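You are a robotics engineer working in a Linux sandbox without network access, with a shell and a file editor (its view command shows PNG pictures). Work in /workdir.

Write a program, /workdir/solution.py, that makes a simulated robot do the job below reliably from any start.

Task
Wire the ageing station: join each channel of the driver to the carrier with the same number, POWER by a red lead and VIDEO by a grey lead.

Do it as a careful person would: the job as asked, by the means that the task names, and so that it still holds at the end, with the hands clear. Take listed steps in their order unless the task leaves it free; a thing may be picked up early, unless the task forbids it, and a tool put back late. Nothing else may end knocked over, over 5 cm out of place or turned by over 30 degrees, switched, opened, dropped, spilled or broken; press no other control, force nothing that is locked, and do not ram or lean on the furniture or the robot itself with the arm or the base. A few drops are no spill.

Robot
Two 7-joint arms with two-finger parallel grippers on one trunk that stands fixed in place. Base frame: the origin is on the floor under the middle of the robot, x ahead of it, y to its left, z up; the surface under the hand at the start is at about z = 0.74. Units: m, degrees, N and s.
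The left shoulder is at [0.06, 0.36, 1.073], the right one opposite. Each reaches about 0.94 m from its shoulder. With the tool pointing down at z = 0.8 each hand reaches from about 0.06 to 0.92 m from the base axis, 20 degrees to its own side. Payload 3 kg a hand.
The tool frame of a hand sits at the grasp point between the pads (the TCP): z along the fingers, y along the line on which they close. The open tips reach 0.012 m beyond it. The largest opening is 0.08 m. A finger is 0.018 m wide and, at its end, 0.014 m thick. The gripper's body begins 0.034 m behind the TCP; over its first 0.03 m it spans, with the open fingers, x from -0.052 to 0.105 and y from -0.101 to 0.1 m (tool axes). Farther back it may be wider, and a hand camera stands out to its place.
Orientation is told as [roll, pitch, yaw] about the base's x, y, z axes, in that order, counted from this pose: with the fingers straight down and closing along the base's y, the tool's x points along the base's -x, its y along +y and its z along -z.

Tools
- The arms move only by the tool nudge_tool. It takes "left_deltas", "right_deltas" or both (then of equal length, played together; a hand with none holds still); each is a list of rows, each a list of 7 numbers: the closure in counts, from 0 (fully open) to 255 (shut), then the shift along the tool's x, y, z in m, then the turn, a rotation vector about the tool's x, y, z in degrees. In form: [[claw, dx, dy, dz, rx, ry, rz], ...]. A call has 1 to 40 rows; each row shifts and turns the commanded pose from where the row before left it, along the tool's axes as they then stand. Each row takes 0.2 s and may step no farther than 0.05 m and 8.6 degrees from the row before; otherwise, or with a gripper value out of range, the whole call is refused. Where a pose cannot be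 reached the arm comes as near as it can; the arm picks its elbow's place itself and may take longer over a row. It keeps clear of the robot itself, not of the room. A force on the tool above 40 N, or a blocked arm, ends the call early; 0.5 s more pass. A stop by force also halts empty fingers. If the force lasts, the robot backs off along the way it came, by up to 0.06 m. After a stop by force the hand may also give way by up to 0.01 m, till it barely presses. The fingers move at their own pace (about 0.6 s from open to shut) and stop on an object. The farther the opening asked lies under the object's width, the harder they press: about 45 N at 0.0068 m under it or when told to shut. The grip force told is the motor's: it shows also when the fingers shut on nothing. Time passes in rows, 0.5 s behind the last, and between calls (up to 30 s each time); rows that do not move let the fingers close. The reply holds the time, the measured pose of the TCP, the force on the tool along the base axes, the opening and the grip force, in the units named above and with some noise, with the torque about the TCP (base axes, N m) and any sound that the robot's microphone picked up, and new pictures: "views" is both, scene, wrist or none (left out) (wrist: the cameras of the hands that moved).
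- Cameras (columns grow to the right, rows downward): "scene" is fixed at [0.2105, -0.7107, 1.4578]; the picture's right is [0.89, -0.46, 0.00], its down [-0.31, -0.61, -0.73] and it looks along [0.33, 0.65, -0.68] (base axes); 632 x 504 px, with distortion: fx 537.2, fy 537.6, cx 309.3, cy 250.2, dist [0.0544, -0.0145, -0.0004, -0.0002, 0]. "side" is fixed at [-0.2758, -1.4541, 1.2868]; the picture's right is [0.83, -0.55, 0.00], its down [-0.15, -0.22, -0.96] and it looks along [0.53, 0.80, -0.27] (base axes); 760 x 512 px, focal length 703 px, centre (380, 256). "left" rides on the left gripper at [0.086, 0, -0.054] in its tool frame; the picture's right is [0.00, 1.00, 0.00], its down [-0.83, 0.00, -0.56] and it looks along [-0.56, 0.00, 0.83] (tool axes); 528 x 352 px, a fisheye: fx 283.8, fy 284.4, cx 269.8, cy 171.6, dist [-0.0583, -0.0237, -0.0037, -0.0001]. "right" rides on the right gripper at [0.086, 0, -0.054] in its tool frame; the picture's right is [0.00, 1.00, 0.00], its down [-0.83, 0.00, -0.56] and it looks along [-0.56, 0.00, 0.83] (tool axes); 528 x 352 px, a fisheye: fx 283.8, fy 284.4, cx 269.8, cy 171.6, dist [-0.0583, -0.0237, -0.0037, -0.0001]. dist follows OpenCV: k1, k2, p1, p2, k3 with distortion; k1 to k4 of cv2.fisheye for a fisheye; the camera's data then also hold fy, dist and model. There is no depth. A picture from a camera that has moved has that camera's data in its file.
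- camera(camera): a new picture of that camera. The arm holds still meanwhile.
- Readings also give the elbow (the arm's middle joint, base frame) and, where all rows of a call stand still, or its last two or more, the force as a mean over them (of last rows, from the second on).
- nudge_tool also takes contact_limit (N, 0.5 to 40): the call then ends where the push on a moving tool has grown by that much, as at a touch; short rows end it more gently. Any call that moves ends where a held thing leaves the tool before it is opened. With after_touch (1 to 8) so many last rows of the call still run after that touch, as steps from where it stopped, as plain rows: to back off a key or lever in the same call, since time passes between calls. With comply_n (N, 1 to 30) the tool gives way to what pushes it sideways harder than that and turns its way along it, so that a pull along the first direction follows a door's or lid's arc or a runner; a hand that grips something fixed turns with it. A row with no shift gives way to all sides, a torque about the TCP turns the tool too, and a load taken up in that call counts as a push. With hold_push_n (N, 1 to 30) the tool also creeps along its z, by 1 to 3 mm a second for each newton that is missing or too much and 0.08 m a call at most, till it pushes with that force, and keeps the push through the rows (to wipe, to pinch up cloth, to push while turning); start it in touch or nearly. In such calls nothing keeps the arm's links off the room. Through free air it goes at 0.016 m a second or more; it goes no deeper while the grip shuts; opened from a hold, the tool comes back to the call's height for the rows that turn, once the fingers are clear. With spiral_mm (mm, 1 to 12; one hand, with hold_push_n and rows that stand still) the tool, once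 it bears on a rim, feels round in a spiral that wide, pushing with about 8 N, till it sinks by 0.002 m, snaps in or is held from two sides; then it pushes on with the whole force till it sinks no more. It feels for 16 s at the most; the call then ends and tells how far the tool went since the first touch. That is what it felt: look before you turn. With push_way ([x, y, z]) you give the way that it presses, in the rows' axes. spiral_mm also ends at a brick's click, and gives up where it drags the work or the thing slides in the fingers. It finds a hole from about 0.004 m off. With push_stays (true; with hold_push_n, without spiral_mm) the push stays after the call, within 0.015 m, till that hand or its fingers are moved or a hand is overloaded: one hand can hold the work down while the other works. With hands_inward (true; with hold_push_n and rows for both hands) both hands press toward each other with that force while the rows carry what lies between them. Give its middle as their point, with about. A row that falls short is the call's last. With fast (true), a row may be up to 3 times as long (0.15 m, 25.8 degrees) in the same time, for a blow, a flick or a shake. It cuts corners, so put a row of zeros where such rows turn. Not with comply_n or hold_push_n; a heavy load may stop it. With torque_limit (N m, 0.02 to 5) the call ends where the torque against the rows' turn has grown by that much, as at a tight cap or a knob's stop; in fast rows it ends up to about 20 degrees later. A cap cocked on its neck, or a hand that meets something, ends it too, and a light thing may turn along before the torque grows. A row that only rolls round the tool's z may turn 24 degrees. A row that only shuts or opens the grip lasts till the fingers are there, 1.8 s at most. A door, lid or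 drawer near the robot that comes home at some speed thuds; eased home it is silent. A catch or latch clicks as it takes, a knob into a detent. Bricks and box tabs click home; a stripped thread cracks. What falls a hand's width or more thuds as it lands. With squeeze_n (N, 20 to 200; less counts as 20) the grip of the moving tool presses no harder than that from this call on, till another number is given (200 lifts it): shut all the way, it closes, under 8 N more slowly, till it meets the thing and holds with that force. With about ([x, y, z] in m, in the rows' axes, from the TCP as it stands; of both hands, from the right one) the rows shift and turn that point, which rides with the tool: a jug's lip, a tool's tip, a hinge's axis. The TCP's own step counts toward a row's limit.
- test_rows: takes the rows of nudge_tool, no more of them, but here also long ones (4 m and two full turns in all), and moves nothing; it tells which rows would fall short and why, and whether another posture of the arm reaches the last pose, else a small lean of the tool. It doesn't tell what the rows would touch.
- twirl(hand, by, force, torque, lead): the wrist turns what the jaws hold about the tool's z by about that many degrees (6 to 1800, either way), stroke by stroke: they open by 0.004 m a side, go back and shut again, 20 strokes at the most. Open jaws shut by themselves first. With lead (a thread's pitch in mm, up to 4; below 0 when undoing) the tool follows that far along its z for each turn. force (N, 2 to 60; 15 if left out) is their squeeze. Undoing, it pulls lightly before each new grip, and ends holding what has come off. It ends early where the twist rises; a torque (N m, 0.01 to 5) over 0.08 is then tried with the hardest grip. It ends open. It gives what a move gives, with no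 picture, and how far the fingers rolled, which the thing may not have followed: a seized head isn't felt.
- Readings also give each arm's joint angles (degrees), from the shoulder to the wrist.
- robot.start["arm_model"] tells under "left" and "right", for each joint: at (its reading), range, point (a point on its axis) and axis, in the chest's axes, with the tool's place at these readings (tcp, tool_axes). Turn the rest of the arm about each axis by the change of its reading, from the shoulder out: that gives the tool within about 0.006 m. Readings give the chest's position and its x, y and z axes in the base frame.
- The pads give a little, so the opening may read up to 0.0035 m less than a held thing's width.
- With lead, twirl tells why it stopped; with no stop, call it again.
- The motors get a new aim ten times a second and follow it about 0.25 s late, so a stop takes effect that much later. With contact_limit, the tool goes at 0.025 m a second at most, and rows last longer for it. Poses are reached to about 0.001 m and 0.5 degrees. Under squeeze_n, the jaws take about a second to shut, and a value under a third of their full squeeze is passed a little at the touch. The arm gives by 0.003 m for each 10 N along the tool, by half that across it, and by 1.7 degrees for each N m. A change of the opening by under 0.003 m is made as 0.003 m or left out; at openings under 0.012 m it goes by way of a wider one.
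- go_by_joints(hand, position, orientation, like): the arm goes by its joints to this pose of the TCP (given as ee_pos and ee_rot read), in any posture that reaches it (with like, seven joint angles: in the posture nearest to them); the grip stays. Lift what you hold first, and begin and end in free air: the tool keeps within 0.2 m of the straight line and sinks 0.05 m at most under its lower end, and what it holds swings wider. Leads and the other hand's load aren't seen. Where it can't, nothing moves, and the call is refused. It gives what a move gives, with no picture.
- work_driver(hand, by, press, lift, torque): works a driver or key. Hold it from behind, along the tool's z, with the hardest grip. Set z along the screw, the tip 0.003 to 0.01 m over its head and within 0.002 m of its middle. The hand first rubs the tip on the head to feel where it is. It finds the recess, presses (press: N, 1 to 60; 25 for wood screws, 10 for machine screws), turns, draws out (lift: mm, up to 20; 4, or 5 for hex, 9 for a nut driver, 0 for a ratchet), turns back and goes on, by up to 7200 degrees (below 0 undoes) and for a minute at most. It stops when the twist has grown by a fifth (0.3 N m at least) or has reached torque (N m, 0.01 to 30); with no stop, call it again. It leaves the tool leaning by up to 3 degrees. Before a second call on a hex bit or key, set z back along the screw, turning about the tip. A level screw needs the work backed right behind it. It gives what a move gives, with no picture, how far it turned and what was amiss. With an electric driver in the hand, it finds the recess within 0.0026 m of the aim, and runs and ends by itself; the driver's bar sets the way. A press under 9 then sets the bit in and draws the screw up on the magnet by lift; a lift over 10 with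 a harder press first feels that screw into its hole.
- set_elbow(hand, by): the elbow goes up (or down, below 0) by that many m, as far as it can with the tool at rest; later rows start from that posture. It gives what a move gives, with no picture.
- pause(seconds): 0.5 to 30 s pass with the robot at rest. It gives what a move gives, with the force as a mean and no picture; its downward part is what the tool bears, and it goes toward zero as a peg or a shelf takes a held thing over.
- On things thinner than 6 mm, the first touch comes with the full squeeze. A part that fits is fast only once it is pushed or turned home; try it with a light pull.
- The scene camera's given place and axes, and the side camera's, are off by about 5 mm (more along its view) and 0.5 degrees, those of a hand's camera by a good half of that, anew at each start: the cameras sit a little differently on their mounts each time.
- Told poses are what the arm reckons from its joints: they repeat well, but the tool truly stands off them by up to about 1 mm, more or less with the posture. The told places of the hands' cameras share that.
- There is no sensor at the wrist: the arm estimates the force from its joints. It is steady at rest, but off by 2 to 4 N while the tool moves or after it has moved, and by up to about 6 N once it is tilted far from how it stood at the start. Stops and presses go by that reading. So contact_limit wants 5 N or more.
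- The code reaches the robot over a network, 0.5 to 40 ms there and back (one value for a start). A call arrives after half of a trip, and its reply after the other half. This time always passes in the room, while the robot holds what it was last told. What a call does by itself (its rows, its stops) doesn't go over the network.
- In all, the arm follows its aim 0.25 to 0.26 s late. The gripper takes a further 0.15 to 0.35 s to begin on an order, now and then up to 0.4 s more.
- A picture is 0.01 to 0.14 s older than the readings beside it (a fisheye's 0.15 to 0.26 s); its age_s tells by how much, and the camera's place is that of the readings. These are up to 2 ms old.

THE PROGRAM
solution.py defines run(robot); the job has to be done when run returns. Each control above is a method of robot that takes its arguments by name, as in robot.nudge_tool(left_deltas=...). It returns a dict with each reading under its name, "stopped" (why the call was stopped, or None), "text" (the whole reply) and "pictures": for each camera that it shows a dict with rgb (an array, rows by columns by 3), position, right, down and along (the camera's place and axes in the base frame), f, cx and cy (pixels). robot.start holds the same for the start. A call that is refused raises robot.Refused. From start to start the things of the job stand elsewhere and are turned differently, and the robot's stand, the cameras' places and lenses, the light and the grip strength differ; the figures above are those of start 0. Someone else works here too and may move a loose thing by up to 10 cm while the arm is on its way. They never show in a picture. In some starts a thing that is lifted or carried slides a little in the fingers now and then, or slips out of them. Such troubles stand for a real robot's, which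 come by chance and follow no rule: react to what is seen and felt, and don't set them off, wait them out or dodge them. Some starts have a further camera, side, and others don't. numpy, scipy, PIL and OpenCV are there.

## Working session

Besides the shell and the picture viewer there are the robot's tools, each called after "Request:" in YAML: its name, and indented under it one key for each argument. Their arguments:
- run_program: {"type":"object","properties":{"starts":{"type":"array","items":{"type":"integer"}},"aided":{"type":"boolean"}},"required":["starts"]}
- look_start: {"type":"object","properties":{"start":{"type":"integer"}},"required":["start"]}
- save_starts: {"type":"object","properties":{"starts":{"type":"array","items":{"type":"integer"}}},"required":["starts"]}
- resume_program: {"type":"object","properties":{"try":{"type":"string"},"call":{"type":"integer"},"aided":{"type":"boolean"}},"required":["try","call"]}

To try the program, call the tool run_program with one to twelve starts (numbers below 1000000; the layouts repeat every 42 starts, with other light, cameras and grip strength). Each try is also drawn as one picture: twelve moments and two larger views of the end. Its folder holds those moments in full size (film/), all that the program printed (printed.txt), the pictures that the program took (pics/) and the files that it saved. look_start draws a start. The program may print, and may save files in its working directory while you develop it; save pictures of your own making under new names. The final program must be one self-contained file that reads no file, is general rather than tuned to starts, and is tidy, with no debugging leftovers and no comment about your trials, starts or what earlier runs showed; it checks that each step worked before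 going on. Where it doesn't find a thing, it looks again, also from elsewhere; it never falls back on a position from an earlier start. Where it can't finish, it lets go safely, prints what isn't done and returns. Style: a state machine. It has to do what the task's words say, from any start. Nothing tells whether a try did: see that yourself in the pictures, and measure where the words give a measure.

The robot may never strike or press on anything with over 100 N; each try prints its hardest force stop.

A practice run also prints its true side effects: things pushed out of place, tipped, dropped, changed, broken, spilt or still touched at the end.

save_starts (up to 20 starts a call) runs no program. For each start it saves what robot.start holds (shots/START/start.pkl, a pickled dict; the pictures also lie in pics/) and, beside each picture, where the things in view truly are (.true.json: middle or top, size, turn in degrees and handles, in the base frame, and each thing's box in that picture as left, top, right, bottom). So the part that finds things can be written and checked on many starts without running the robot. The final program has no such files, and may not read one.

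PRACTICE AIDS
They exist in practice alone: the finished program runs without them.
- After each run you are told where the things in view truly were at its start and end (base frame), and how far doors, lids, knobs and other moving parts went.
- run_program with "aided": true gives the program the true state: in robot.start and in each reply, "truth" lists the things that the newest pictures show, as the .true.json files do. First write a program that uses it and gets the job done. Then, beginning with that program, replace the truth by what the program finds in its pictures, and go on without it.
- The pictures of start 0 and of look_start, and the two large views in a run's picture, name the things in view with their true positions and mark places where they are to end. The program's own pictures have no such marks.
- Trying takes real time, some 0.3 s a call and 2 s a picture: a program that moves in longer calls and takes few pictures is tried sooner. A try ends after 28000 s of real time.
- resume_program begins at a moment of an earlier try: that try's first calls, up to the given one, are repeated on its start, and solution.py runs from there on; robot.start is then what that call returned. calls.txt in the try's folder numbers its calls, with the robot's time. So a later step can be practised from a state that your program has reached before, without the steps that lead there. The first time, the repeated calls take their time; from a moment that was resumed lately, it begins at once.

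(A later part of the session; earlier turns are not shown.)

View /workdir/tmp/m.png

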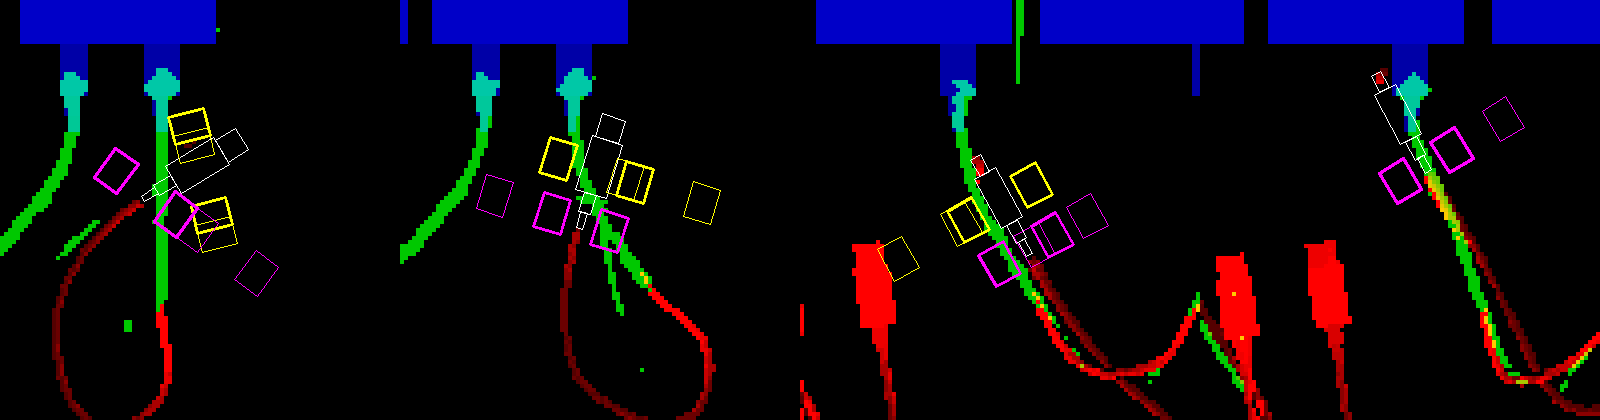

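```bash
cd /workdir; ls; wc -l src/*.py; cat src/a_model.py src/c_hand.py
```

```text
build.sh
pics
runs
shots
solution.py
src
start0
tmp
  141 src/a_model.py
  106 src/b_view.py
  118 src/c_hand.py
  102 src/d_rig.py
  174 src/e_survey.py
   62 src/f_cord.py
  272 src/g_grasp.py
  329 src/h_job.py
   58 src/z_dev.py
 1362 total
"""Wire the ageing station: driver channel n to carrier n, POWER in red and VIDEO in grey.

The hand cameras find the row of boxes and are calibrated on its sockets. After that all
geometry is in the rig frame: its origin lies on the bench under the middle of the driver's
front, x runs into the sockets, y to the left and z up. Lengths are in m, angles in degrees.
"""
import functools
import itertools
from dataclasses import dataclass, replace

import cv2
import numpy as np
from scipy import ndimage, optimize
from scipy.spatial.transform import Rotation

# ---------------------------------------------------------------- the things of the job

COLOURS = RED, GREY = "red", "grey"
BENCH_HEIGHT = 0.74
SOCKET_HEIGHT = 0.036
BOX_HEIGHT, BOX_DEPTH = 0.054, 0.11
SCREEN_HEIGHT, SCREEN_SETBACK = 0.058, 0.05
DRIVER_HALF_WIDTH, CARRIER_HALF_WIDTH = 0.126, 0.046
CARRIER_Y = (0.302, 0.192, -0.192, -0.302)
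CHANNEL_Y = (0.09, 0.03, -0.03, -0.09)

# A plug's frame sits in the middle of its body, with x toward the tip.
BODY_HALF = {RED: np.array([0.014, 0.006, 0.006]), GREY: np.array([0.014, 0.008, 0.006])}
TIP_HALF = {RED: np.array([0.00475, 0.00275, 0.00275]), GREY: np.array([0.006, 0.00625, 0.004])}
BOOT_END = 0.024
SEATED_X = -0.014
CORD_LENGTH, CORD_RADIUS = 0.33, 0.002
CELL = 0.001


@dataclass(frozen=True)
class Socket:
    channel: int
    colour: str
    on_driver: bool

    @property
    def y(self):
        centre, half_gap = (CHANNEL_Y, 0.015) if self.on_driver else (CARRIER_Y, 0.022)
        return centre[self.channel] + (half_gap if self.colour == RED else -half_gap)

    @property
    def mate(self):
        return Socket(self.channel, self.colour, not self.on_driver)

    def __str__(self):
        box = "driver channel" if self.on_driver else "carrier"
        return f"{box} {self.channel + 1} {'POWER' if self.colour == RED else 'VIDEO'}"


SOCKETS = [Socket(*key) for key in itertools.product(range(4), (RED, GREY), (True, False))]
LINKS = [socket for socket in SOCKETS if socket.on_driver]
BOXES = ([((0, -DRIVER_HALF_WIDTH, 0), (BOX_DEPTH, DRIVER_HALF_WIDTH, BOX_HEIGHT))]
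         + [((setback, y - CARRIER_HALF_WIDTH, 0), (BOX_DEPTH, y + CARRIER_HALF_WIDTH, top))
            for y in CARRIER_Y
            for setback, top in ((0, BOX_HEIGHT), (SCREEN_SETBACK, SCREEN_HEIGHT))])

# ---------------------------------------------------------------- the robot

FULL_OPENING = 0.08
FINGER_REACH, FINGER_HALF_WIDTH, FINGER_THICKNESS = 0.012, 0.009, 0.014
CAMERA_IN_TOOL = np.array([0.086, 0.0, -0.054])
CAMERA_LEAN = 34.0
CAMERA_BOX = (0.075, -0.016, -0.07), (0.1, 0.016, -0.047)
WRIST_BEHIND_TCP, WRIST_REACH = 0.207, 0.785
FINGERS_DOWN = np.diag([-1.0, 1.0, -1.0, 1.0])


def gripper_boxes(opening):
    """The two pads, the fingers above them, the palm and the camera, in the tool frame."""
    boxes = []
    for half, inner, outer, top, bottom in ((FINGER_HALF_WIDTH, 0, FINGER_THICKNESS, -0.005, FINGER_REACH),
                                            (0.0105, 0.003, 0.021, -0.015, -0.005),
                                            (0.0105, 0.003, 0.027, -0.034, -0.013)):
        for side in (1, -1):
            low, high = sorted(side * (opening / 2 + np.array([inner, outer])))
            boxes.append(((-half, low, top), (half, high, bottom)))
    return boxes + [((-0.016, -0.101, -0.06), (0.016, 0.101, -0.034)),
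                    ((-0.022, -0.101, -0.06), (0.022, 0.101, -0.042)),
                    ((-0.052, -0.03, -0.07), (-0.028, 0.03, -0.043))]


# ---------------------------------------------------------------- geometry

def pose(position=(0, 0, 0), yaw=0.0, pitch=0.0, roll=0.0):
    matrix = np.eye(4)
    matrix[:3, :3] = Rotation.from_euler("xyz", [roll, pitch, yaw], degrees=True).as_matrix()
    matrix[:3, 3] = position
    return matrix


def tool_pose(position=(0, 0, 0), yaw=0.0, pitch=0.0, roll=0.0):
    return pose(position, yaw, pitch, roll) @ FINGERS_DOWN


def angles(matrix):
    """Yaw, pitch and roll of a pose."""
    return Rotation.from_matrix(matrix[:3, :3]).as_euler("xyz", degrees=True)[::-1]


def shifted(matrix, by):
    moved = matrix.copy()
    moved[:3, 3] += by
    return moved


def at_height(matrix, z):
    return shifted(matrix, (0, 0, z - matrix[2, 3]))


def apply(matrix, points):
    return np.asarray(points) @ matrix[:3, :3].T + matrix[:3, 3]


def separation(a, b):
    """Distance and angle between two poses."""
    turn = Rotation.from_matrix(a[:3, :3].T @ b[:3, :3]).magnitude()
    return np.linalg.norm(a[:3, 3] - b[:3, 3]), np.degrees(turn)


def span(low, high, step):
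    return np.linspace(low, high, round((high - low) / step) + 1)


def grid(*axes):
    """All points with a coordinate from each axis; axes of one value are dropped."""
    return np.squeeze(np.stack(np.meshgrid(*axes, indexing="ij"), -1))


def corners(low, high):
    return np.array(list(itertools.product(*zip(low, high))), float)


def ramp(value, zero, one):
    return np.clip((value - zero) / (one - zero), 0, 1)


# ---------------------------------------------------------------- the hands

class Hand:
    """One arm. It takes and tells poses in the rig frame, as its own camera has measured it."""

    def __init__(self, robot, name):
        self.robot, self.name = robot, name
        self.side = 1 if name == "left" else -1
        self.frame = pose((0, 0, BENCH_HEIGHT))
        self.mount = np.eye(4)
        self.carrier_offsets = np.zeros((4, 3))
        self.note(robot.start)
        self.base_aim = self.base_pose
        self.claw = self.counts(self.opening)
        chest = np.array(robot.start["chest position"])
        self.shoulder = chest + robot.start["arm_model"][name]["point"][1]
        self.home = tool_pose(self.shoulder + (0.36, 0.16 * self.side, -0.02))

    @staticmethod
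    def counts(opening):
        return int(np.clip(round(255 * (1 - opening / FULL_OPENING)), 0, 255))

    def note(self, reply):
        roll, pitch, yaw = reply[f"{self.name}_ee_rot"]
        self.base_pose = tool_pose(reply[f"{self.name}_ee_pos"], yaw, pitch, roll)
        self.force = np.array(reply[f"{self.name}_wrist_force"]) @ self.frame[:3, :3]
        self.opening = reply[f"{self.name}_gripper_width"]
        self.snapped = "snap" in reply["text"]

    @property
    def pose(self):
        return np.linalg.inv(self.frame) @ self.base_pose

    @property
    def aim(self):
        return np.linalg.inv(self.frame) @ self.base_aim

    def socket_position(self, socket):
        offset = 0 if socket.on_driver else self.carrier_offsets[socket.channel]
        return np.array([0, socket.y, SOCKET_HEIGHT]) + offset

    def spare_reach(self, tool):
        """How much farther the arm could stretch at this pose of the tool."""
        wrist = apply(self.frame @ tool, (0, 0, -WRIST_BEHIND_TCP))
        return WRIST_REACH - np.linalg.norm(wrist - self.shoulder)

    def move(self, *waypoints, step=0.04, turn=8.0, opening=None, rest=0, **options):
        """Go through the waypoints in straight lines. Tells whether nothing stopped the hand."""
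        if opening is not None:
            self.claw = self.counts(opening)
        path = [self.base_aim]
        for waypoint in waypoints:
            start, goal = path[-1], self.frame @ waypoint
            distance, angle = separation(start, goal)
            count = int(np.ceil(max(distance / step, angle / turn, 1e-6) - 1e-9))
            spin = Rotation.from_matrix(start[:3, :3].T @ goal[:3, :3]).as_rotvec()
            for share in np.arange(1, count + 1) / count:
                between = shifted(start, share * (goal - start)[:3, 3])
                between[:3, :3] = start[:3, :3] @ Rotation.from_rotvec(share * spin).as_matrix()
                path.append(between)
        path += path[-1:] * rest
        return all(self.play(path[i:i + 41], options) for i in range(0, len(path) - 1, 40))

    def play(self, path, options):
        rows = []
        for before, after in zip(path, path[1:]):
            delta = np.linalg.inv(before) @ after
            spin = Rotation.from_matrix(delta[:3, :3]).as_rotvec(degrees=True)
            rows.append([self.claw, *map(float, delta[:3, 3]), *map(float, spin)])
        reply = self.robot.nudge_tool(**{f"{self.name}_deltas": rows}, **options)
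        self.note(reply)
        self.base_aim = self.base_pose if reply["stopped"] else path[-1]
        return not reply["stopped"]

    def trim(self):
        """Count the next move from where the hand is, so that it makes up for the arm's error."""
        self.base_aim = self.base_pose

    def travel(self, *waypoints, tolerance=0.003, **options):
        """Move through free air and make sure that the hand has arrived."""
        for _ in range(3):
            if not self.move(*waypoints, **options):
                return False
            distance, angle = separation(self.pose, waypoints[-1])
            if distance < tolerance and angle < 1.5:
                return True
            self.trim()
            waypoints = waypoints[-1:]
        return False

    def fly(self, goal, **options):
        """Go to a pose by a way that stays above the boxes and the leads."""
        height = max(0.11, min(self.aim[2, 3], goal[2, 3]))
        way = [at_height(end, height) for end in (self.aim, goal) if end[2, 3] < height]
        return self.travel(*way, goal, **options)

    def park(self):
        if separation(self.base_pose, self.home)[0] > 0.01:
            self.fly(np.linalg.inv(self.frame) @ self.home, tolerance=0.01)

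    def look(self):
        """A picture, once the arm has been still for longer than the picture is old."""
        self.note(self.robot.pause(seconds=0.6))
        return View(self.robot.camera(camera=self.name)["pictures"][self.name], self)

    def look_at(self, target, distance, tilt, lead=0.0, yaw=0.0, roll=0.0):
        """Look at a point along a line tilted from the vertical, with the camera's axis a further
        `lead` ahead. Where the arm is too short for that, the line is tilted more."""
        for tilt in np.arange(tilt, 66, 3.0):
            sight = pose(yaw=yaw, pitch=-tilt)[:3, 2]
            goal = tool_pose(target + distance * sight, yaw, CAMERA_LEAN - tilt - lead, roll)
            goal = goal @ pose(-CAMERA_IN_TOOL)
            if self.spare_reach(goal) > 0:
                self.fly(goal, opening=FULL_OPENING)
                return self.look()
        return None
```

```bash
cd /workdir; cat src/h_job.py src/z_dev.py; cat tmp/brief.sh
```

```text
# ---------------------------------------------------------------- the job

# Views of the sockets: y, tilt of the line of sight, lead of the camera's axis, yaw and roll.
SOCKET_VIEWS = ((0.30, 54, 4, 0, 0), (0.25, 50, -11, 0, 0), (0.19, 52, 2, -25, 0), (0.19, 52, 2, 25, 0),
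                (0.12, 50, 4, 0, 18), (0.12, 50, 4, 0, -18), (0.05, 54, 4, 0, 0), (-0.03, 54, 4, 0, 0))
CARRY_HEIGHT, CLEAR_HEIGHT = 0.062, 0.18
HARDEST_PUSH = 33
GOOD_GRASP = 6.0
TRIES_PER_PLUG, TRIES_IN_ALL = 10, 70


class Wiring:
    """The state machine. Each state is a method that does one step and returns the next state."""

    def __init__(self, robot):
        self.robot = robot
        self.hands = [Hand(robot, "left"), Hand(robot, "right")]
        self.hand = self.hands[0]
        self.seated = set()
        self.loose = []
        self.partner_places = {}
        self.views, self.surveyed = [], (0, 0)
        self.plug = self.socket = self.grasp = self.held = self.relief = None
        self.idle_force, self.felt = None, False
        self.tries = self.all_tries = self.pulls = self.overviews = 0

    def run(self):
        state = self.locate
        while state:
            state = state()

    def use(self, hand):
        for other in self.hands:
            if other is not hand:
                other.park()
        self.hand = hand

    # ------------------------------------------------------------ looking

    def locate(self):
        views = [View(self.robot.start["pictures"][hand.name], hand) for hand in self.hands]
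        rig, score = locate_rig(views)
        for hand in self.hands:
            hand.frame = hand.frame @ rig
        return self.calibrate

    def calibrate(self):
        for hand in self.hands:
            self.use(hand)
            views = [hand.look_at(np.array([0, hand.side * y, SOCKET_HEIGHT]), 0.14, *how)
                     for y, *how in SOCKET_VIEWS]
            calibrate(hand, [view for view in views if view])
        return self.overview

    def look_down(self, y):
        return self.hand.look_at(np.array([-0.125, y, 0]), 0.29, 1, 13)

    def look_across(self, y):
        return self.hand.look_at(np.array([-0.1, y, 0]), 0.3, 42, 3)

    def overview(self):
        """Look at the whole bench, each hand at its own side."""
        self.overviews += 1
        views = []
        for hand in sorted(self.hands, key=lambda hand: hand is not self.hand):
            self.use(hand)
            views += [self.look_down(hand.side * y) for y in (0.06, 0.22, 0.38)]
            views += [self.look_across(hand.side * y) for y in (0.32, 0.12)]
        self.take_in(views, -0.5, 0.5)
        self.surveyed = (0, 0)
        return self.choose

    def survey(self):
        """Look at the chosen plug and its surroundings from three sides."""
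        y = self.plug.position[1]
        side = np.sign(self.hand.aim[1, 3] - y)
        views = [self.look_down(y + 0.13 * side), self.look_across(y), self.look_down(y - 0.13 * side)]
        self.take_in(views, y - 0.2, y + 0.2)
        self.surveyed = (y - 0.06, y + 0.06)
        return self.choose

    def take_in(self, views, low, high):
        self.views = [view for view in views if view]
        found = find_plugs(self.views, low, high)
        for plug in found:
            plug.cord = trace_cord(self.views, plug)
        self.loose = found + [
            old for old in self.loose if not low + 0.03 < old.position[1] < high - 0.03
            and all(new.colour != old.colour or separation(new.pose, old.pose)[0] > 0.03 for new in found)]

    # ------------------------------------------------------------ choosing

    def leads(self):
        """The pairs of plugs that share a cord; a seated plug comes first in its pair."""
        @functools.lru_cache(maxsize=None)
        def cost(first, second):
            if second.socket:
                return np.inf
            if first.socket:
                apart = np.linalg.norm(second.position - self.partner_places.get(first.socket, first.position))
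            else:
                apart = max(np.linalg.norm(second.position - first.position) - 0.05, 0)
            return min(join_cost(first.cord, second.cord), 14) + min(apart / 0.02, 10)

        ends = [Plug.seated_in(socket) for socket in self.seated if socket.mate not in self.seated]
        for plug in ends:
            plug.cord = trace_cord(self.views, plug)
        return [pair for colour in COLOURS
                for pair in pair_up([plug for plug in ends + self.loose if plug.colour == colour], cost)[1]]

    def is_surveyed(self, plug):
        return self.surveyed[0] < plug.position[1] < self.surveyed[1]

    def choose(self):
        if len(self.seated) == len(SOCKETS):
            return self.finish
        self.tries, self.all_tries = self.tries + 1, self.all_tries + 0.5
        if self.tries > 2 * TRIES_PER_PLUG or self.all_tries > TRIES_IN_ALL:
            return self.finish
        if len(self.loose) + len(self.seated) != len(SOCKETS) and not self.overviews:
            return self.overview
        leads = self.leads()
        begun = [lead for lead in leads if lead[0].socket]
        if begun:
            self.socket, self.plug = begun[0][0].socket.mate, begun[0][1]
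        else:
            outlook = plan_order(leads, [link for link in LINKS if {link, link.mate} & self.seated])
            if not outlook:
                return self.overview
            lead, link = min(outlook, key=lambda job: (not self.is_surveyed(first_move(*job)[1]), outlook[job]))
            _, self.plug, self.socket = first_move(lead, link)
            self.partner_places[self.socket] = lead[lead[0] is self.plug].position
        places = [tool_pose(place) for place in (self.plug.position, (0, self.socket.y, SOCKET_HEIGHT))]
        self.use(max(self.hands, key=lambda hand: min(map(hand.spare_reach, places))
                     + 0.03 * (hand is self.hand)))
        return self.approach if self.is_surveyed(self.plug) else self.survey

    # ------------------------------------------------------------ picking up

    def plan(self):
        """Plan a grasp of the plug. The more often it has been pulled about, the worse one will do."""
        others = [plug for plug in self.loose if separation(plug.pose, self.plug.pose)[0] > 0.007]
        self.relief = Relief(self.views, self.plug, others, self.seated)
        self.grasp = plan_plug_grasp(self.relief, self.hand, self.plug.settled(), self.socket,
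                                     GOOD_GRASP + 3 * self.pulls)
        return self.grasp

    def hover(self):
        return self.hand.fly(shifted(self.grasp.entry, (0, 0, 0.05)), opening=self.grasp.opening)

    def approach(self):
        """Go above the plug, and see from there whether it still lies as it did."""
        self.surveyed = (0, 0)
        if self.plan():
            self.hover()
            view = self.hand.look()
        else:
            view = self.hand.look_at(self.plug.position, 0.17, 30, 12)
        close = neighbours(self.plug, self.loose)
        if match_in(view, self.plug) < 0.6:
            return self.choose
        self.views.append(view)
        self.plug = fit_plug(self.views, self.plug, close)
        return self.pick if self.plan() else self.pull_free

    def take(self, narrowest, widest):
        """Go down and close the fingers. Tells whether they hold something of such a width."""
        hand, tool, entry = self.hand, self.grasp.tool, self.grasp.entry
        hand.travel(shifted(entry, (0, 0, 0.05)), opening=self.grasp.opening)
        hand.move(shifted(entry, (0, 0, 0.035)))
        hand.trim()
        if not hand.move(entry, at_height(tool, entry[2, 3]), step=0.005, contact_limit=10):
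            return False
        hand.trim()
        hand.move(tool, step=0.003, contact_limit=8)
        if hand.pose[2, 3] > tool[2, 3] + 0.002:
            return False
        hand.move(rest=2, opening=0)
        return narrowest - 0.0022 < hand.opening < widest + 0.0003

    def pick(self):
        width = 2 * BODY_HALF[self.plug.colour][1]
        if not self.take(width, width):
            return self.let_go
        self.held = as_held(self.hand.pose, self.plug.settled())
        self.hand.look()
        return self.carry

    def pull_free(self):
        """Draw a plug that can't be gripped where it lies to a freer place, by its own cord."""
        self.pulls += 1
        self.plug.cord = trace_cord(self.views, self.plug)
        self.grasp = plan_cord_grasp(self.relief, self.hand, self.plug)
        if not self.grasp or not self.hover():
            return self.choose
        if self.take(2 * CORD_RADIUS, 0.008):
            raised = shifted(self.hand.aim, (0, 0, 0.004))
            goal = shifted(raised, plan_pull(self.relief, self.plug, raised))
            self.hand.move(raised, goal, shifted(goal, (0, 0, -0.002)), step=0.005, contact_limit=10)
        return self.let_go

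    def let_go(self):
        if self.hand.claw == 255:
            self.hand.move(rest=2, opening=max(self.hand.opening + 0.007, 0.014))
        return self.rise

    def rise(self):
        """Go up until no cord can still hang on a finger. If one does, slip out from under it."""
        hand = self.hand
        for turn in (0, 50, -50, 0):
            start, idle = hand.aim, hand.force
            if hand.move(at_height(start, CLEAR_HEIGHT), step=0.01, contact_limit=11):
                break
            pull = (hand.force - idle) * (1, 1, 0)
            slack = at_height(hand.pose, max(hand.pose[2, 3] - 0.04, 0.08))
            slack = shifted(slack, 0.03 * pull / (np.linalg.norm(pull) + 1))
            hand.move(slack, step=0.01, contact_limit=11)
            hand.move(tool_pose(hand.aim[:3, 3], turn), opening=FULL_OPENING, contact_limit=11)
        return self.choose

    # ------------------------------------------------------------ plugging in

    def tool_for(self, x, z=None):
        """The tool's pose that holds the plug square to its socket, this far from home."""
        place = self.hand.socket_position(self.socket) + (SEATED_X + x, 0, 0)
        return (pose(place) if z is None else at_height(pose(place), z)) @ np.linalg.inv(self.held)

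    def holds_plug(self):
        return self.hand.opening > 2 * BODY_HALF[self.plug.colour][1] - 0.003

    @property
    def depth(self):
        """How far the held plug still is from home, below 0."""
        return (self.hand.pose @ self.held)[0, 3] - self.hand.socket_position(self.socket)[0] - SEATED_X

    @property
    def rim(self):
        """The depth at which the plug's tip reaches the front of the box."""
        return -2 * TIP_HALF[self.plug.colour][0]

    def carry(self):
        hand = self.hand
        way = [shifted(hand.aim, (0, 0, 0.003))]
        if is_covered(self.relief, self.plug):
            way.append(shifted(way[0], (0, 0, 0.005) - 0.025 * self.plug.pose[:3, 0] * (1, 1, 0)))
        ahead = self.tool_for(-0.04, CARRY_HEIGHT)
        lifted = at_height(way[-1], ahead[2, 3])
        way += [lifted, shifted(lifted, (min(ahead[0, 3] - lifted[0, 3], 0), 0, 0)), ahead, self.tool_for(-0.03)]
        arrived = hand.move(*way, step=0.01, turn=4, contact_limit=min(10 + 1.5 * self.tries, 22))
        if not self.holds_plug():
            return self.let_go
        if not arrived:
            return self.put_down
        hand.look()
        return self.line_up

    def line_up(self):
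        for gap in (0.01, 0.006, 0.0035):
            self.hand.trim()
            self.hand.move(self.tool_for(self.rim - gap), step=0.004, contact_limit=12)
        self.idle_force, self.felt = self.hand.force, False
        return self.push

    def push(self):
        """Push in small steps until the plug snaps home."""
        hand = self.hand
        for _ in range(25):
            hand.move(shifted(hand.aim, (0.002, 0, 0)))
            force = (self.idle_force - hand.force)[0]
            if hand.snapped:
                return self.release
            if force > 11 and self.depth < self.rim + 0.002 and not self.felt:
                return self.feel
            if force > HARDEST_PUSH or self.depth > 0.008 or not self.holds_plug():
                break
        return self.withdraw

    def feel(self):
        """The tip bears on the front of the box: feel round for the hole."""
        hand = self.hand
        hand.look()
        self.felt = True
        hand.move(hand.pose, rest=1)
        hand.move(rest=2, hold_push_n=12, spiral_mm=6, push_way=self.held[:3, 0].tolist())
        hand.trim()
        if hand.snapped:
            return self.release
        return self.push if self.depth > self.rim + 0.001 else self.withdraw

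    def withdraw(self):
        self.hand.look()
        self.hand.trim()
        self.hand.move(shifted(self.hand.aim, (-0.03 - self.depth, 0, 0)), step=0.004)
        return self.put_down if self.holds_plug() else self.let_go

    def release(self):
        hand = self.hand
        self.seated.add(self.socket)
        self.loose = [plug for plug in self.loose if separation(plug.pose, self.plug.pose)[0] > 0.007]
        self.tries = self.pulls = self.overviews = 0
        hand.move(hand.pose, rest=1)
        beside = [np.sign(other.y - self.socket.y) for other in self.seated
                  if 0 < abs(other.y - self.socket.y) < 0.035]
        hand.move(rest=2, opening=hand.opening + (0.009, 0.006, 0.0042)[len(beside)])
        hand.move(shifted(hand.aim, (0, -0.001 * sum(beside), 0)))
        return self.rise

    def put_down(self):
        hand = self.hand
        tool = shifted(free_spot(self.relief, self.plug), (0, 0, 0.001)) @ np.linalg.inv(self.held)
        height = max(hand.aim[2, 3], tool[2, 3] + CARRY_HEIGHT * (hand.aim[2, 3] > 0.035))
        hand.move(at_height(hand.aim, height), at_height(tool, height), step=0.01, turn=4, contact_limit=14)
        hand.move(at_height(hand.aim, tool[2, 3]), step=0.005, contact_limit=8)
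        return self.let_go

    # ------------------------------------------------------------ ending

    def finish(self):
        for hand in self.hands:
            hand.park()
        for socket in SOCKETS:
            if socket not in self.seated:
                print(f"Not done: no plug in {socket}.")


def run(robot):
    Wiring(robot).run()


import json, time, pickle
def _plain(o):
    if isinstance(o, dict): return {k: _plain(v) for k, v in o.items() if k != 'rgb'}
    if isinstance(o, (list, tuple)): return [_plain(v) for v in o]
    if isinstance(o, np.ndarray): return o.tolist()
    if isinstance(o, np.generic): return o.item()
    return o
NOTES = []
def note(*a): NOTES.append(' '.join(map(str, a)))
def pl(p): return '%s(%d,%d,%.1f y%d p%d r%d m%.2f)' % (p.colour[0], *(p.position * 1000), *angles(p.pose), p.match)
def ps(m): return '(%.1f,%.1f,%.1f y%.1f p%.1f r%.1f)' % (*(m[:3, 3] * 1000), *angles(m))
def sk(s): return ('D' if s.on_driver else 'C') + str(s.channel + 1) + s.colour[0]
class Recorder:
    def __init__(self, robot):
        self._r = robot; self.start = robot.start; self.Refused = robot.Refused
        self.log = [('start', {}, _plain(robot.start))]; self.time = 0
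    def __getattr__(self, name):
        def call(**k):
            o = getattr(self._r, name)(**k)
            self.log.append((name, _plain(k), {a: b for a, b in _plain(o).items() if a != 'text'} | {'text': o['text'] if 'spiral_mm' in k else ' '.join(l for l in o['text'].split('\n') if 'heard' in l)}))
            self.time = o.get('time', self.time)
            if o.get('stopped'): note('     STOP', len(self.log) - 1, o['stopped'])
            if 'heard' in o['text'] and 'snap' not in o['text']: note('     HEARD', len(self.log) - 1, self.log[-1][2]['text'])
            return o
        return call
import random
def HOOK(w, name, n):
    if name == 'carry' and w.tries <= 2 and random.random() < 0.4:
        d = (0, random.uniform(-2, 2) / 1000, random.choice((-1, 1)) * random.uniform(2, 5) / 1000)
        w.held = w.held @ pose(d); note('     INJECT', n, np.round(np.array(d) * 1000, 1))

def run(robot):
    np.set_printoptions(precision=4, suppress=True, linewidth=200)
    rec = Recorder(robot)
    w = Wiring(rec); state = w.locate; counts = {}
    try:
        while state:
            n0, t0, name = len(rec.log), time.process_time(), state.__name__
            if HOOK: HOOK(w, name, n0)
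            counts[name] = counts.get(name, 0) + 1
            state = state()
            h = w.hand; info = ''
            if name in ('overview', 'survey'): info = '%d+%d ' % (len(w.loose), len(w.seated)) + ' '.join(pl(p) for p in sorted(w.loose, key=lambda p: -p.position[1]) if name == 'overview' or abs(p.position[1] - np.mean(w.surveyed)) < 0.2)
            if name == 'choose' and w.plug: info = '%s %s -> %s' % (h.name, pl(w.plug), sk(w.socket))
            if name in ('approach', 'pull_free'): info = pl(w.plug) + (' grasp %s o%.0f c%.1f s%.0f' % (ps(w.grasp.tool @ FINGERS_DOWN), w.grasp.opening * 1000, w.grasp.cost, (w.grasp.entry - w.grasp.tool)[1, 3] * 1000) if w.grasp else ' no grasp')
            if name in ('pick', 'pull_free'): info += ' w%.1f' % (h.opening * 1000)
            if name == 'pick': info += ' held %s' % ps(FINGERS_DOWN @ w.held) if state == w.carry else ' FAILED at %s' % ps(h.pose @ FINGERS_DOWN)
            if name in ('push', 'feel', 'line_up'):
                R = [r for r in rec.log[n0:] if r[0] == 'nudge_tool']; x1 = R[-1][2][h.name + '_ee_pos'][0]
                info = ' '.join('%.1f:%.0f' % ((w.depth - w.rim + r[2][h.name + '_ee_pos'][0] - x1) * 1000, -r[2][h.name + '_wrist_force'][0]) for r in R) + ' off %s' % ((h.pose - w.tool_for(0))[1:3, 3] * 1000).round(1) + ' SNAP' * h.snapped
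            note('%d-%d t%.0f cpu%.0f %s: %s' % (n0, len(rec.log) - 1, rec.time, time.process_time() - t0, name, info))
    finally:
        print('seated', len(w.seated), {k: v for k, v in counts.items() if k not in ('locate', 'calibrate', 'choose', 'release', 'finish', 'survey', 'approach', 'rise', 'line_up', 'push')})
        if not hasattr(type(robot), 'replay'):
            json.dump(rec.log, open('log.json', 'w'))
            open('notes.txt', 'w').write('\n'.join(NOTES) + '\n')
#!/bin/sh
# brief.sh folder from to
awk -v a=$2 -v b=$3 '{n=($1=="STOP"||$1=="HEARD")?$2+0:$1+0} n>=a&&n<=b' runs/$1/notes.txt | grep -v " survey:\| carry: $\| release: $" | sed 's/ cpu[0-9]*//; s/stopped in row/row/; s/the force on the tool changed by as much.*/contact/; s/the force on the tool passed its limit at/LIMIT/; s/(the readings are.*//; s/ (left hand)//; s/ (right hand)//' | cut -c1-${4:-170} | awk '!/choose/ || (last!=$NF){print} /choose/{last=$NF}'
```

```bash
cd /workdir; cat src/g_grasp.py
```

```text
# ---------------------------------------------------------------- planning a grasp

class Relief:
    """What stands in the way around a plug, as three maps: the heights of the rigid things, the
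    heights of the leads that lie about as low as the plug, and where cords hang above that."""

    CELL = 0.002

    def __init__(self, views, target, loose, seated):
        self.corner = np.array([-0.34, target.position[1] - 0.17])
        self.sweep_height = target.position[2] + BODY_HALF[target.colour][2] + 0.001
        xs, ys = (start + self.CELL * np.arange(n) for start, n in zip(self.corner, (260, 170)))
        levels = np.arange(-0.012, 0.067, 0.003)
        solid = occupancy(views, grid(xs, ys, levels), without=target).max(-1) > 0.5
        upright = np.pad(np.ones((1, 1, 3)), ((1, 1), (1, 1), (0, 0)))
        runs = ndimage.find_objects(ndimage.label(solid, upright)[0])
        self.rigid, self.low, self.high = np.zeros((3, len(xs), len(ys)))
        for row, column, run in runs:
            middle = levels[run].mean()
            if middle > self.sweep_height + 0.003:
                self.high[row, column] = 1
            elif levels[run][-1] > 0.001:
                self.low[row, column] = max(middle, CORD_RADIUS) + CORD_RADIUS
        for socket in seated:
            if abs(socket.y - target.position[1]) < 0.11:
                path = trace_cord(views, Plug.seated_in(socket), 0.11, 100)[0][0]
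                hanging = self.cells(path[path[:, 2] > self.sweep_height + 0.003])
                cv2.polylines(self.high, [np.int32(hanging[:, ::-1])], False, 1, 2)
        ground = grid(xs, ys, [0])
        for low, high in BOXES:
            inside = np.all((ground > np.subtract(low, 0.003)) & (ground < np.add(high, 0.003)), -1)
            self.rigid[inside] = np.maximum(self.rigid[inside], high[2] + 0.001)
        for plug in [*loose, *map(Plug.seated_in, seated)]:
            heights = self.rigid if plug.socket else self.low
            local = apply(np.linalg.inv(plug.pose), ground + (0, 0, plug.position[2]))
            for centre, half in plug.parts:
                inside = np.all(abs(local - centre)[..., :2] < half[:2] + 0.001, -1)
                heights[inside] = np.maximum(heights[inside], plug.position[2] + half[2])

    def cells(self, points):
        return np.rint((points[..., :2] - self.corner) / self.CELL).astype(int)

    def read(self, layer, points):
        rows, columns = np.moveaxis(np.clip(self.cells(points), 0, np.subtract(layer.shape, 1)), -1, 0)
        return layer[rows, columns]

    def blocked(self, points):
        """Whether any of the points lies in something rigid."""
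        return np.any(self.read(self.rigid, points) > points[..., 2], -1)

    def clutter(self, points):
        """A cost of about 1 for each point that lies well inside a low lead."""
        return ramp(self.read(self.low, points) - points[..., 2], -0.0005, 0.0035).sum(-1)

    def overhead(self, points, weights=1):
        """The weight of the points that have a cord hanging above them."""
        return (self.read(self.high, points) * weights).sum(-1)

    def crowding(self, spots, heading):
        """The cost of a plug lying at each of these spots, to be gripped there later."""
        def around(length, width, z):
            area = grid(span(-length, length, 0.003), span(-width, width, 0.003), [z])
            return spots[:, None] * (1, 1, 0) + apply(pose(yaw=heading), area.reshape(-1, 3))

        near_edge = (spots[:, 0] < -0.24) | (abs(spots[:, 1]) > max(CARRIER_Y) + 0.09)
        return (0.3 * self.clutter(around(0.024, 0.027, 0.0045))
                + 0.05 * self.overhead(around(0.018, 0.021, 0))
                + 10 * self.blocked(around(0.027, 0.039, 0.03)) + 20 * near_edge)


@functools.lru_cache(maxsize=None)
def underside(opening, width):
    """Points under the gripper, and on the way of its fingertips as they close on this width."""
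    tips = grid(span(-FINGER_HALF_WIDTH, FINGER_HALF_WIDTH, 0.003),
                span(width / 2 + 0.003, opening / 2 + FINGER_THICKNESS, 0.002), [FINGER_REACH])
    rest = [grid(span(low[0], high[0], 0.008), span(low[1], high[1], 0.006), [high[2]])
            for low, high in [*gripper_boxes(opening)[2:], CAMERA_BOX]]
    return np.vstack([points.reshape(-1, 3) for points in (tips, tips * (1, -1, 1), *rest)])


@dataclass
class Grasp:
    tool: np.ndarray
    entry: np.ndarray
    opening: float
    cost: float


def options(**choices):
    """All combinations of the choices, each a {value: cost}, from the cheapest on."""
    combinations = itertools.product(*(choice.items() for choice in choices.values()))
    priced = [(sum(cost for _, cost in chosen), [value for value, _ in chosen]) for chosen in combinations]
    return sorted(priced, key=lambda option: option[0])


def both_ways(costs):
    return {sign * value: cost for value, cost in costs.items() for sign in (1, -1)}


PLUG_GRASPS = options(lift={0.002: 0, 0.0035: 0.3, 0.005: 0.8, 0.0065: 2},
                      along={-0.002: 0, -0.006: 0.6, 0.0: 0.4, -0.009: 2},
                      aside=both_ways({0: 0, 0.0025: 0.6}), gap={0.005: 0, 0.0025: 0.5},
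                      yaw=both_ways({0: 0, 8: 0.8, 16: 2.2}),
                      pitch={0: 0, -7: 0.5, -14: 1.1, -21: 2, 8: 1},
                      roll=both_ways({0: 0, 3: 0.8, 6: 2}))
CORD_GRASPS = options(lift={0: 0}, along={0: 0},
                      aside=both_ways({0: 0, 0.002: 0.5}), gap={0.006: 0, 0.004: 0.7},
                      yaw=both_ways({0: 0, 20: 0.8, 40: 2}),
                      pitch={0: 0, -8: 0.8, -15: 2}, roll={0: 0})
SWEEPS = np.arange(-0.06, 0.061, 0.005)


def plan_entry(relief, tool, opening, side):
    """Where to come down so that no hanging cord gets between the fingers, where it would catch on
    the pads, and the cost of that. From there the hand goes sideways, pushing such cords away."""
    reach = opening / 2 + FINGER_THICKNESS + 0.002
    area = grid(span(-0.012, 0.012, 0.002), span(-reach, reach, 0.002), [FINGER_REACH]).reshape(-1, 3)
    weights = 0.6 * ramp(abs(area[:, 1]), reach + 0.001, opening / 2)
    rise = max(relief.sweep_height - apply(tool, (0, 0, FINGER_REACH))[2], 0.004)
    shifts = SWEEPS[:, None] * tool[:3, 1] * (1, 1, 0) + (0, 0, rise)
    costs = (relief.overhead(apply(tool, area) + shifts[:, None], weights)
             + 30 * abs(SWEEPS) + 0.7 * (shifts[:, 1] * side < -0.001))
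    blocked = relief.blocked(apply(tool, underside(opening, opening)) + shifts[:, None])
    middle = len(SWEEPS) // 2
    for outward in (np.s_[middle:], np.s_[middle::-1]):
        costs[outward][np.logical_or.accumulate(blocked[outward])] = np.inf
    return shifted(tool, shifts[costs.argmin()]), costs.min()


def plan_grasp(relief, place, half, grasps, reachable, side=0, limit=40.0):
    """The cheapest of these grasps of a thing with this pose and these half sizes, or None. It
    prefers to come in from the given side."""
    bottom = pose(place[:3, 3] - (0, 0, half[2]), angles(place)[0])
    best = None
    for cost, (lift, along, aside, gap, yaw, pitch, roll) in grasps:
        if cost >= limit:
            break
        if abs(aside) > gap - 0.002:
            continue
        slant = np.radians(abs(yaw))
        opening = round(2 * (half[1] / np.cos(slant) + FINGER_HALF_WIDTH * np.tan(slant) + gap), 3)
        tool = bottom @ tool_pose((along, aside, lift), yaw, pitch, roll) @ pose((0, 0, -FINGER_REACH))
        points = apply(tool, underside(opening, 2 * half[1]))
        cost += relief.clutter(points)
        if cost >= limit or relief.blocked(points + (0, 0, 0.003)):
            continue
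        entry, entry_cost = plan_entry(relief, tool, opening, side)
        if cost + entry_cost < limit and reachable(tool):
            limit = cost + entry_cost
            best = Grasp(tool, entry, opening, limit)
    return best


def as_held(tool, plug):
    """The plug's pose in the tool frame, once the pads have centred and squared it."""
    local = np.linalg.inv(tool @ FINGERS_DOWN) @ plug.pose
    pitch = -np.degrees(np.arctan2(local[2, 0], local[0, 0]))
    return FINGERS_DOWN @ pose(local[:3, 3] * (1, 0, 1), pitch=pitch)


def plan_plug_grasp(relief, hand, plug, socket, limit):
    """A grasp with which the hand can also bring the plug home."""
    def reachable(tool):
        home = Plug.seated_in(socket).pose @ np.linalg.inv(as_held(tool, plug))
        tips = apply(home, grid([-FINGER_HALF_WIDTH, FINGER_HALF_WIDTH], [0], [0, FINGER_REACH]))
        return min(hand.spare_reach(tool), hand.spare_reach(home)) > 0 and tips[..., 0].max() < -0.003

    side = np.sign(socket.y - plug.position[1])
    return plan_grasp(relief, plug.pose, BODY_HALF[plug.colour], PLUG_GRASPS, reachable, side, limit)


def is_covered(relief, plug):
    """Whether a cord crosses the front of the plug."""
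    front = grid(span(0, 0.026, 0.002), span(-0.012, 0.012, 0.002), [BODY_HALF[plug.colour][2]])
    points = apply(plug.pose, front.reshape(-1, 3))
    return relief.clutter(points) + relief.overhead(points) > 4


def plan_cord_grasp(relief, hand, plug):
    """A grasp of the plug's own cord, as close to the plug as there is room."""
    path, best = plug.cord[0][0], None
    for index in range(1, len(path) - 1, 2):
        way = path[index - 1] - path[index + 1]
        place = pose(path[index], np.degrees(np.arctan2(way[1], way[0])))
        farther = 0.25 * index
        grasp = plan_grasp(relief, place, np.full(3, CORD_RADIUS), CORD_GRASPS,
                           lambda tool: hand.spare_reach(tool) > 0, limit=(best.cost if best else 30) - farther)
        if grasp:
            best = replace(grasp, cost=grasp.cost + farther)
    return best


def plan_pull(relief, plug, tool):
    """The shift of a hand on the plug's cord that draws the plug to a freer place."""
    way = (tool[:3, 3] - plug.position) * (1, 1, 0)
    lever = np.linalg.norm(way)
    lengths, turns = grid([0.03, 0.045, 0.06, 0.08], [0, -20, 20, -45, 45]).reshape(-1, 2).T
    shifts = np.array([apply(pose(yaw=turn), way * length / lever) for length, turn in zip(lengths, turns)])
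    towed = way + shifts
    spots = plug.position + towed * (1 - lever / np.linalg.norm(towed, axis=1, keepdims=True))
    return shifts[np.argmin(relief.crowding(spots, plug.heading) + 50 * lengths + 0.01 * abs(turns))]


def free_spot(relief, plug):
    """A pose close to the plug's own where it would lie flat and free."""
    ys = plug.position[1] + span(-0.08, 0.08, 0.01)
    spots = grid(span(-0.19, -0.07, 0.01), ys, [0]).reshape(-1, 3)
    under = grid(span(-0.024, 0.024, 0.003), span(-0.009, 0.009, 0.003), [0.001]).reshape(-1, 3)
    costs = (relief.crowding(spots, 0) + 0.2 * relief.clutter(spots[:, None] + under)
             + 0.2 * relief.overhead(spots[:, None] + under)
             + 60 * np.linalg.norm(spots - plug.position, axis=1))
    return pose(spots[costs.argmin()] + (0, 0, BODY_HALF[plug.colour][2]))


# ---------------------------------------------------------------- planning the order

def loop_of(link):
    """Where the cord will hang, about, once this link is wired."""
    half_span = abs(link.y - link.mate.y) / 2
    depth = np.sqrt((CORD_LENGTH / 2.15) ** 2 - half_span ** 2)
    across = np.linspace(-1, 1, 61)
    return np.column_stack([SEATED_X - BOOT_END - depth * (1 - abs(across) ** 2.2),
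                            (link.y + link.mate.y) / 2 + half_span * across])


def burial(plug, link):
    """The cost of this link's cord and plugs being in the way of a plug that is still loose."""
    loop = loop_of(link)
    distances = np.linalg.norm(loop - plug.position[:2], axis=1)
    lying = ramp(loop[distances.argmin(), 0], -0.1, -0.135)
    beside = min(abs(plug.position[1] - socket.y) for socket in (link, link.mate))
    return (ramp(distances.min(), 0.035, 0.015) * (1.5 + 3 * lying)
            + 3 * ramp(plug.position[0], -0.07, -0.05) * ramp(beside, 0.055, 0.04))


def first_move(lead, link):
    """The cost of wiring the link with this lead, the plug to begin with and its socket. The left
    plug goes to the left socket, so that the cord isn't twisted."""
    leftward = sum(plug.pose[:3, 1] for plug in lead) + (0, 0.5, 0)
    plugs = sorted(lead, key=lambda plug: plug.position @ leftward)
    moves = list(zip(plugs, sorted((link, link.mate), key=lambda socket: socket.y)))
    ways = []
    for side, (plug, socket), (partner, mate) in ((1, *moves), (-1, *moves[::-1])):
        first, second = (np.linalg.norm(p.position[:2] - (-0.04, s.y)) for p, s in ((plug, socket), (partner, mate)))
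        crossing = ramp(side * (socket.y - partner.position[1]), -0.025, 0.01)
        ways.append(((first / 0.1) ** 2 + 0.4 * (second / 0.1) ** 2 + 4 * crossing, plug, socket))
    return min(ways, key=lambda way: way[0])


def squeeze(link, wired):
    """The cost of working next to seated plugs, mostly of working between two."""
    return (0, 0.2, 3)[sum(abs(other.y - link.y) < 0.035 for other in wired)]


def plan_order(leads, wired):
    """For each lead and link that could come next, the cost of finishing the job that way."""
    move = {(lead, link): first_move(lead, link)[0]
            for lead in leads for link in LINKS if link.colour == lead[0].colour}
    buried = {(lead, link): sum(burial(plug, link) for plug in lead) for lead in leads for link in LINKS}

    def outlook(leads, wired):
        return {(lead, link): move[lead, link] + squeeze(link, wired)
                + sum(buried[lead, other] for other in wired) + rest(leads - {lead}, wired | {link})
                for lead, link in move if lead in leads and link not in wired}

    @functools.lru_cache(maxsize=None)
    def rest(leads, wired):
        return min(outlook(leads, wired).values(), default=0)

    return outlook(frozenset(leads), frozenset(wired))
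```

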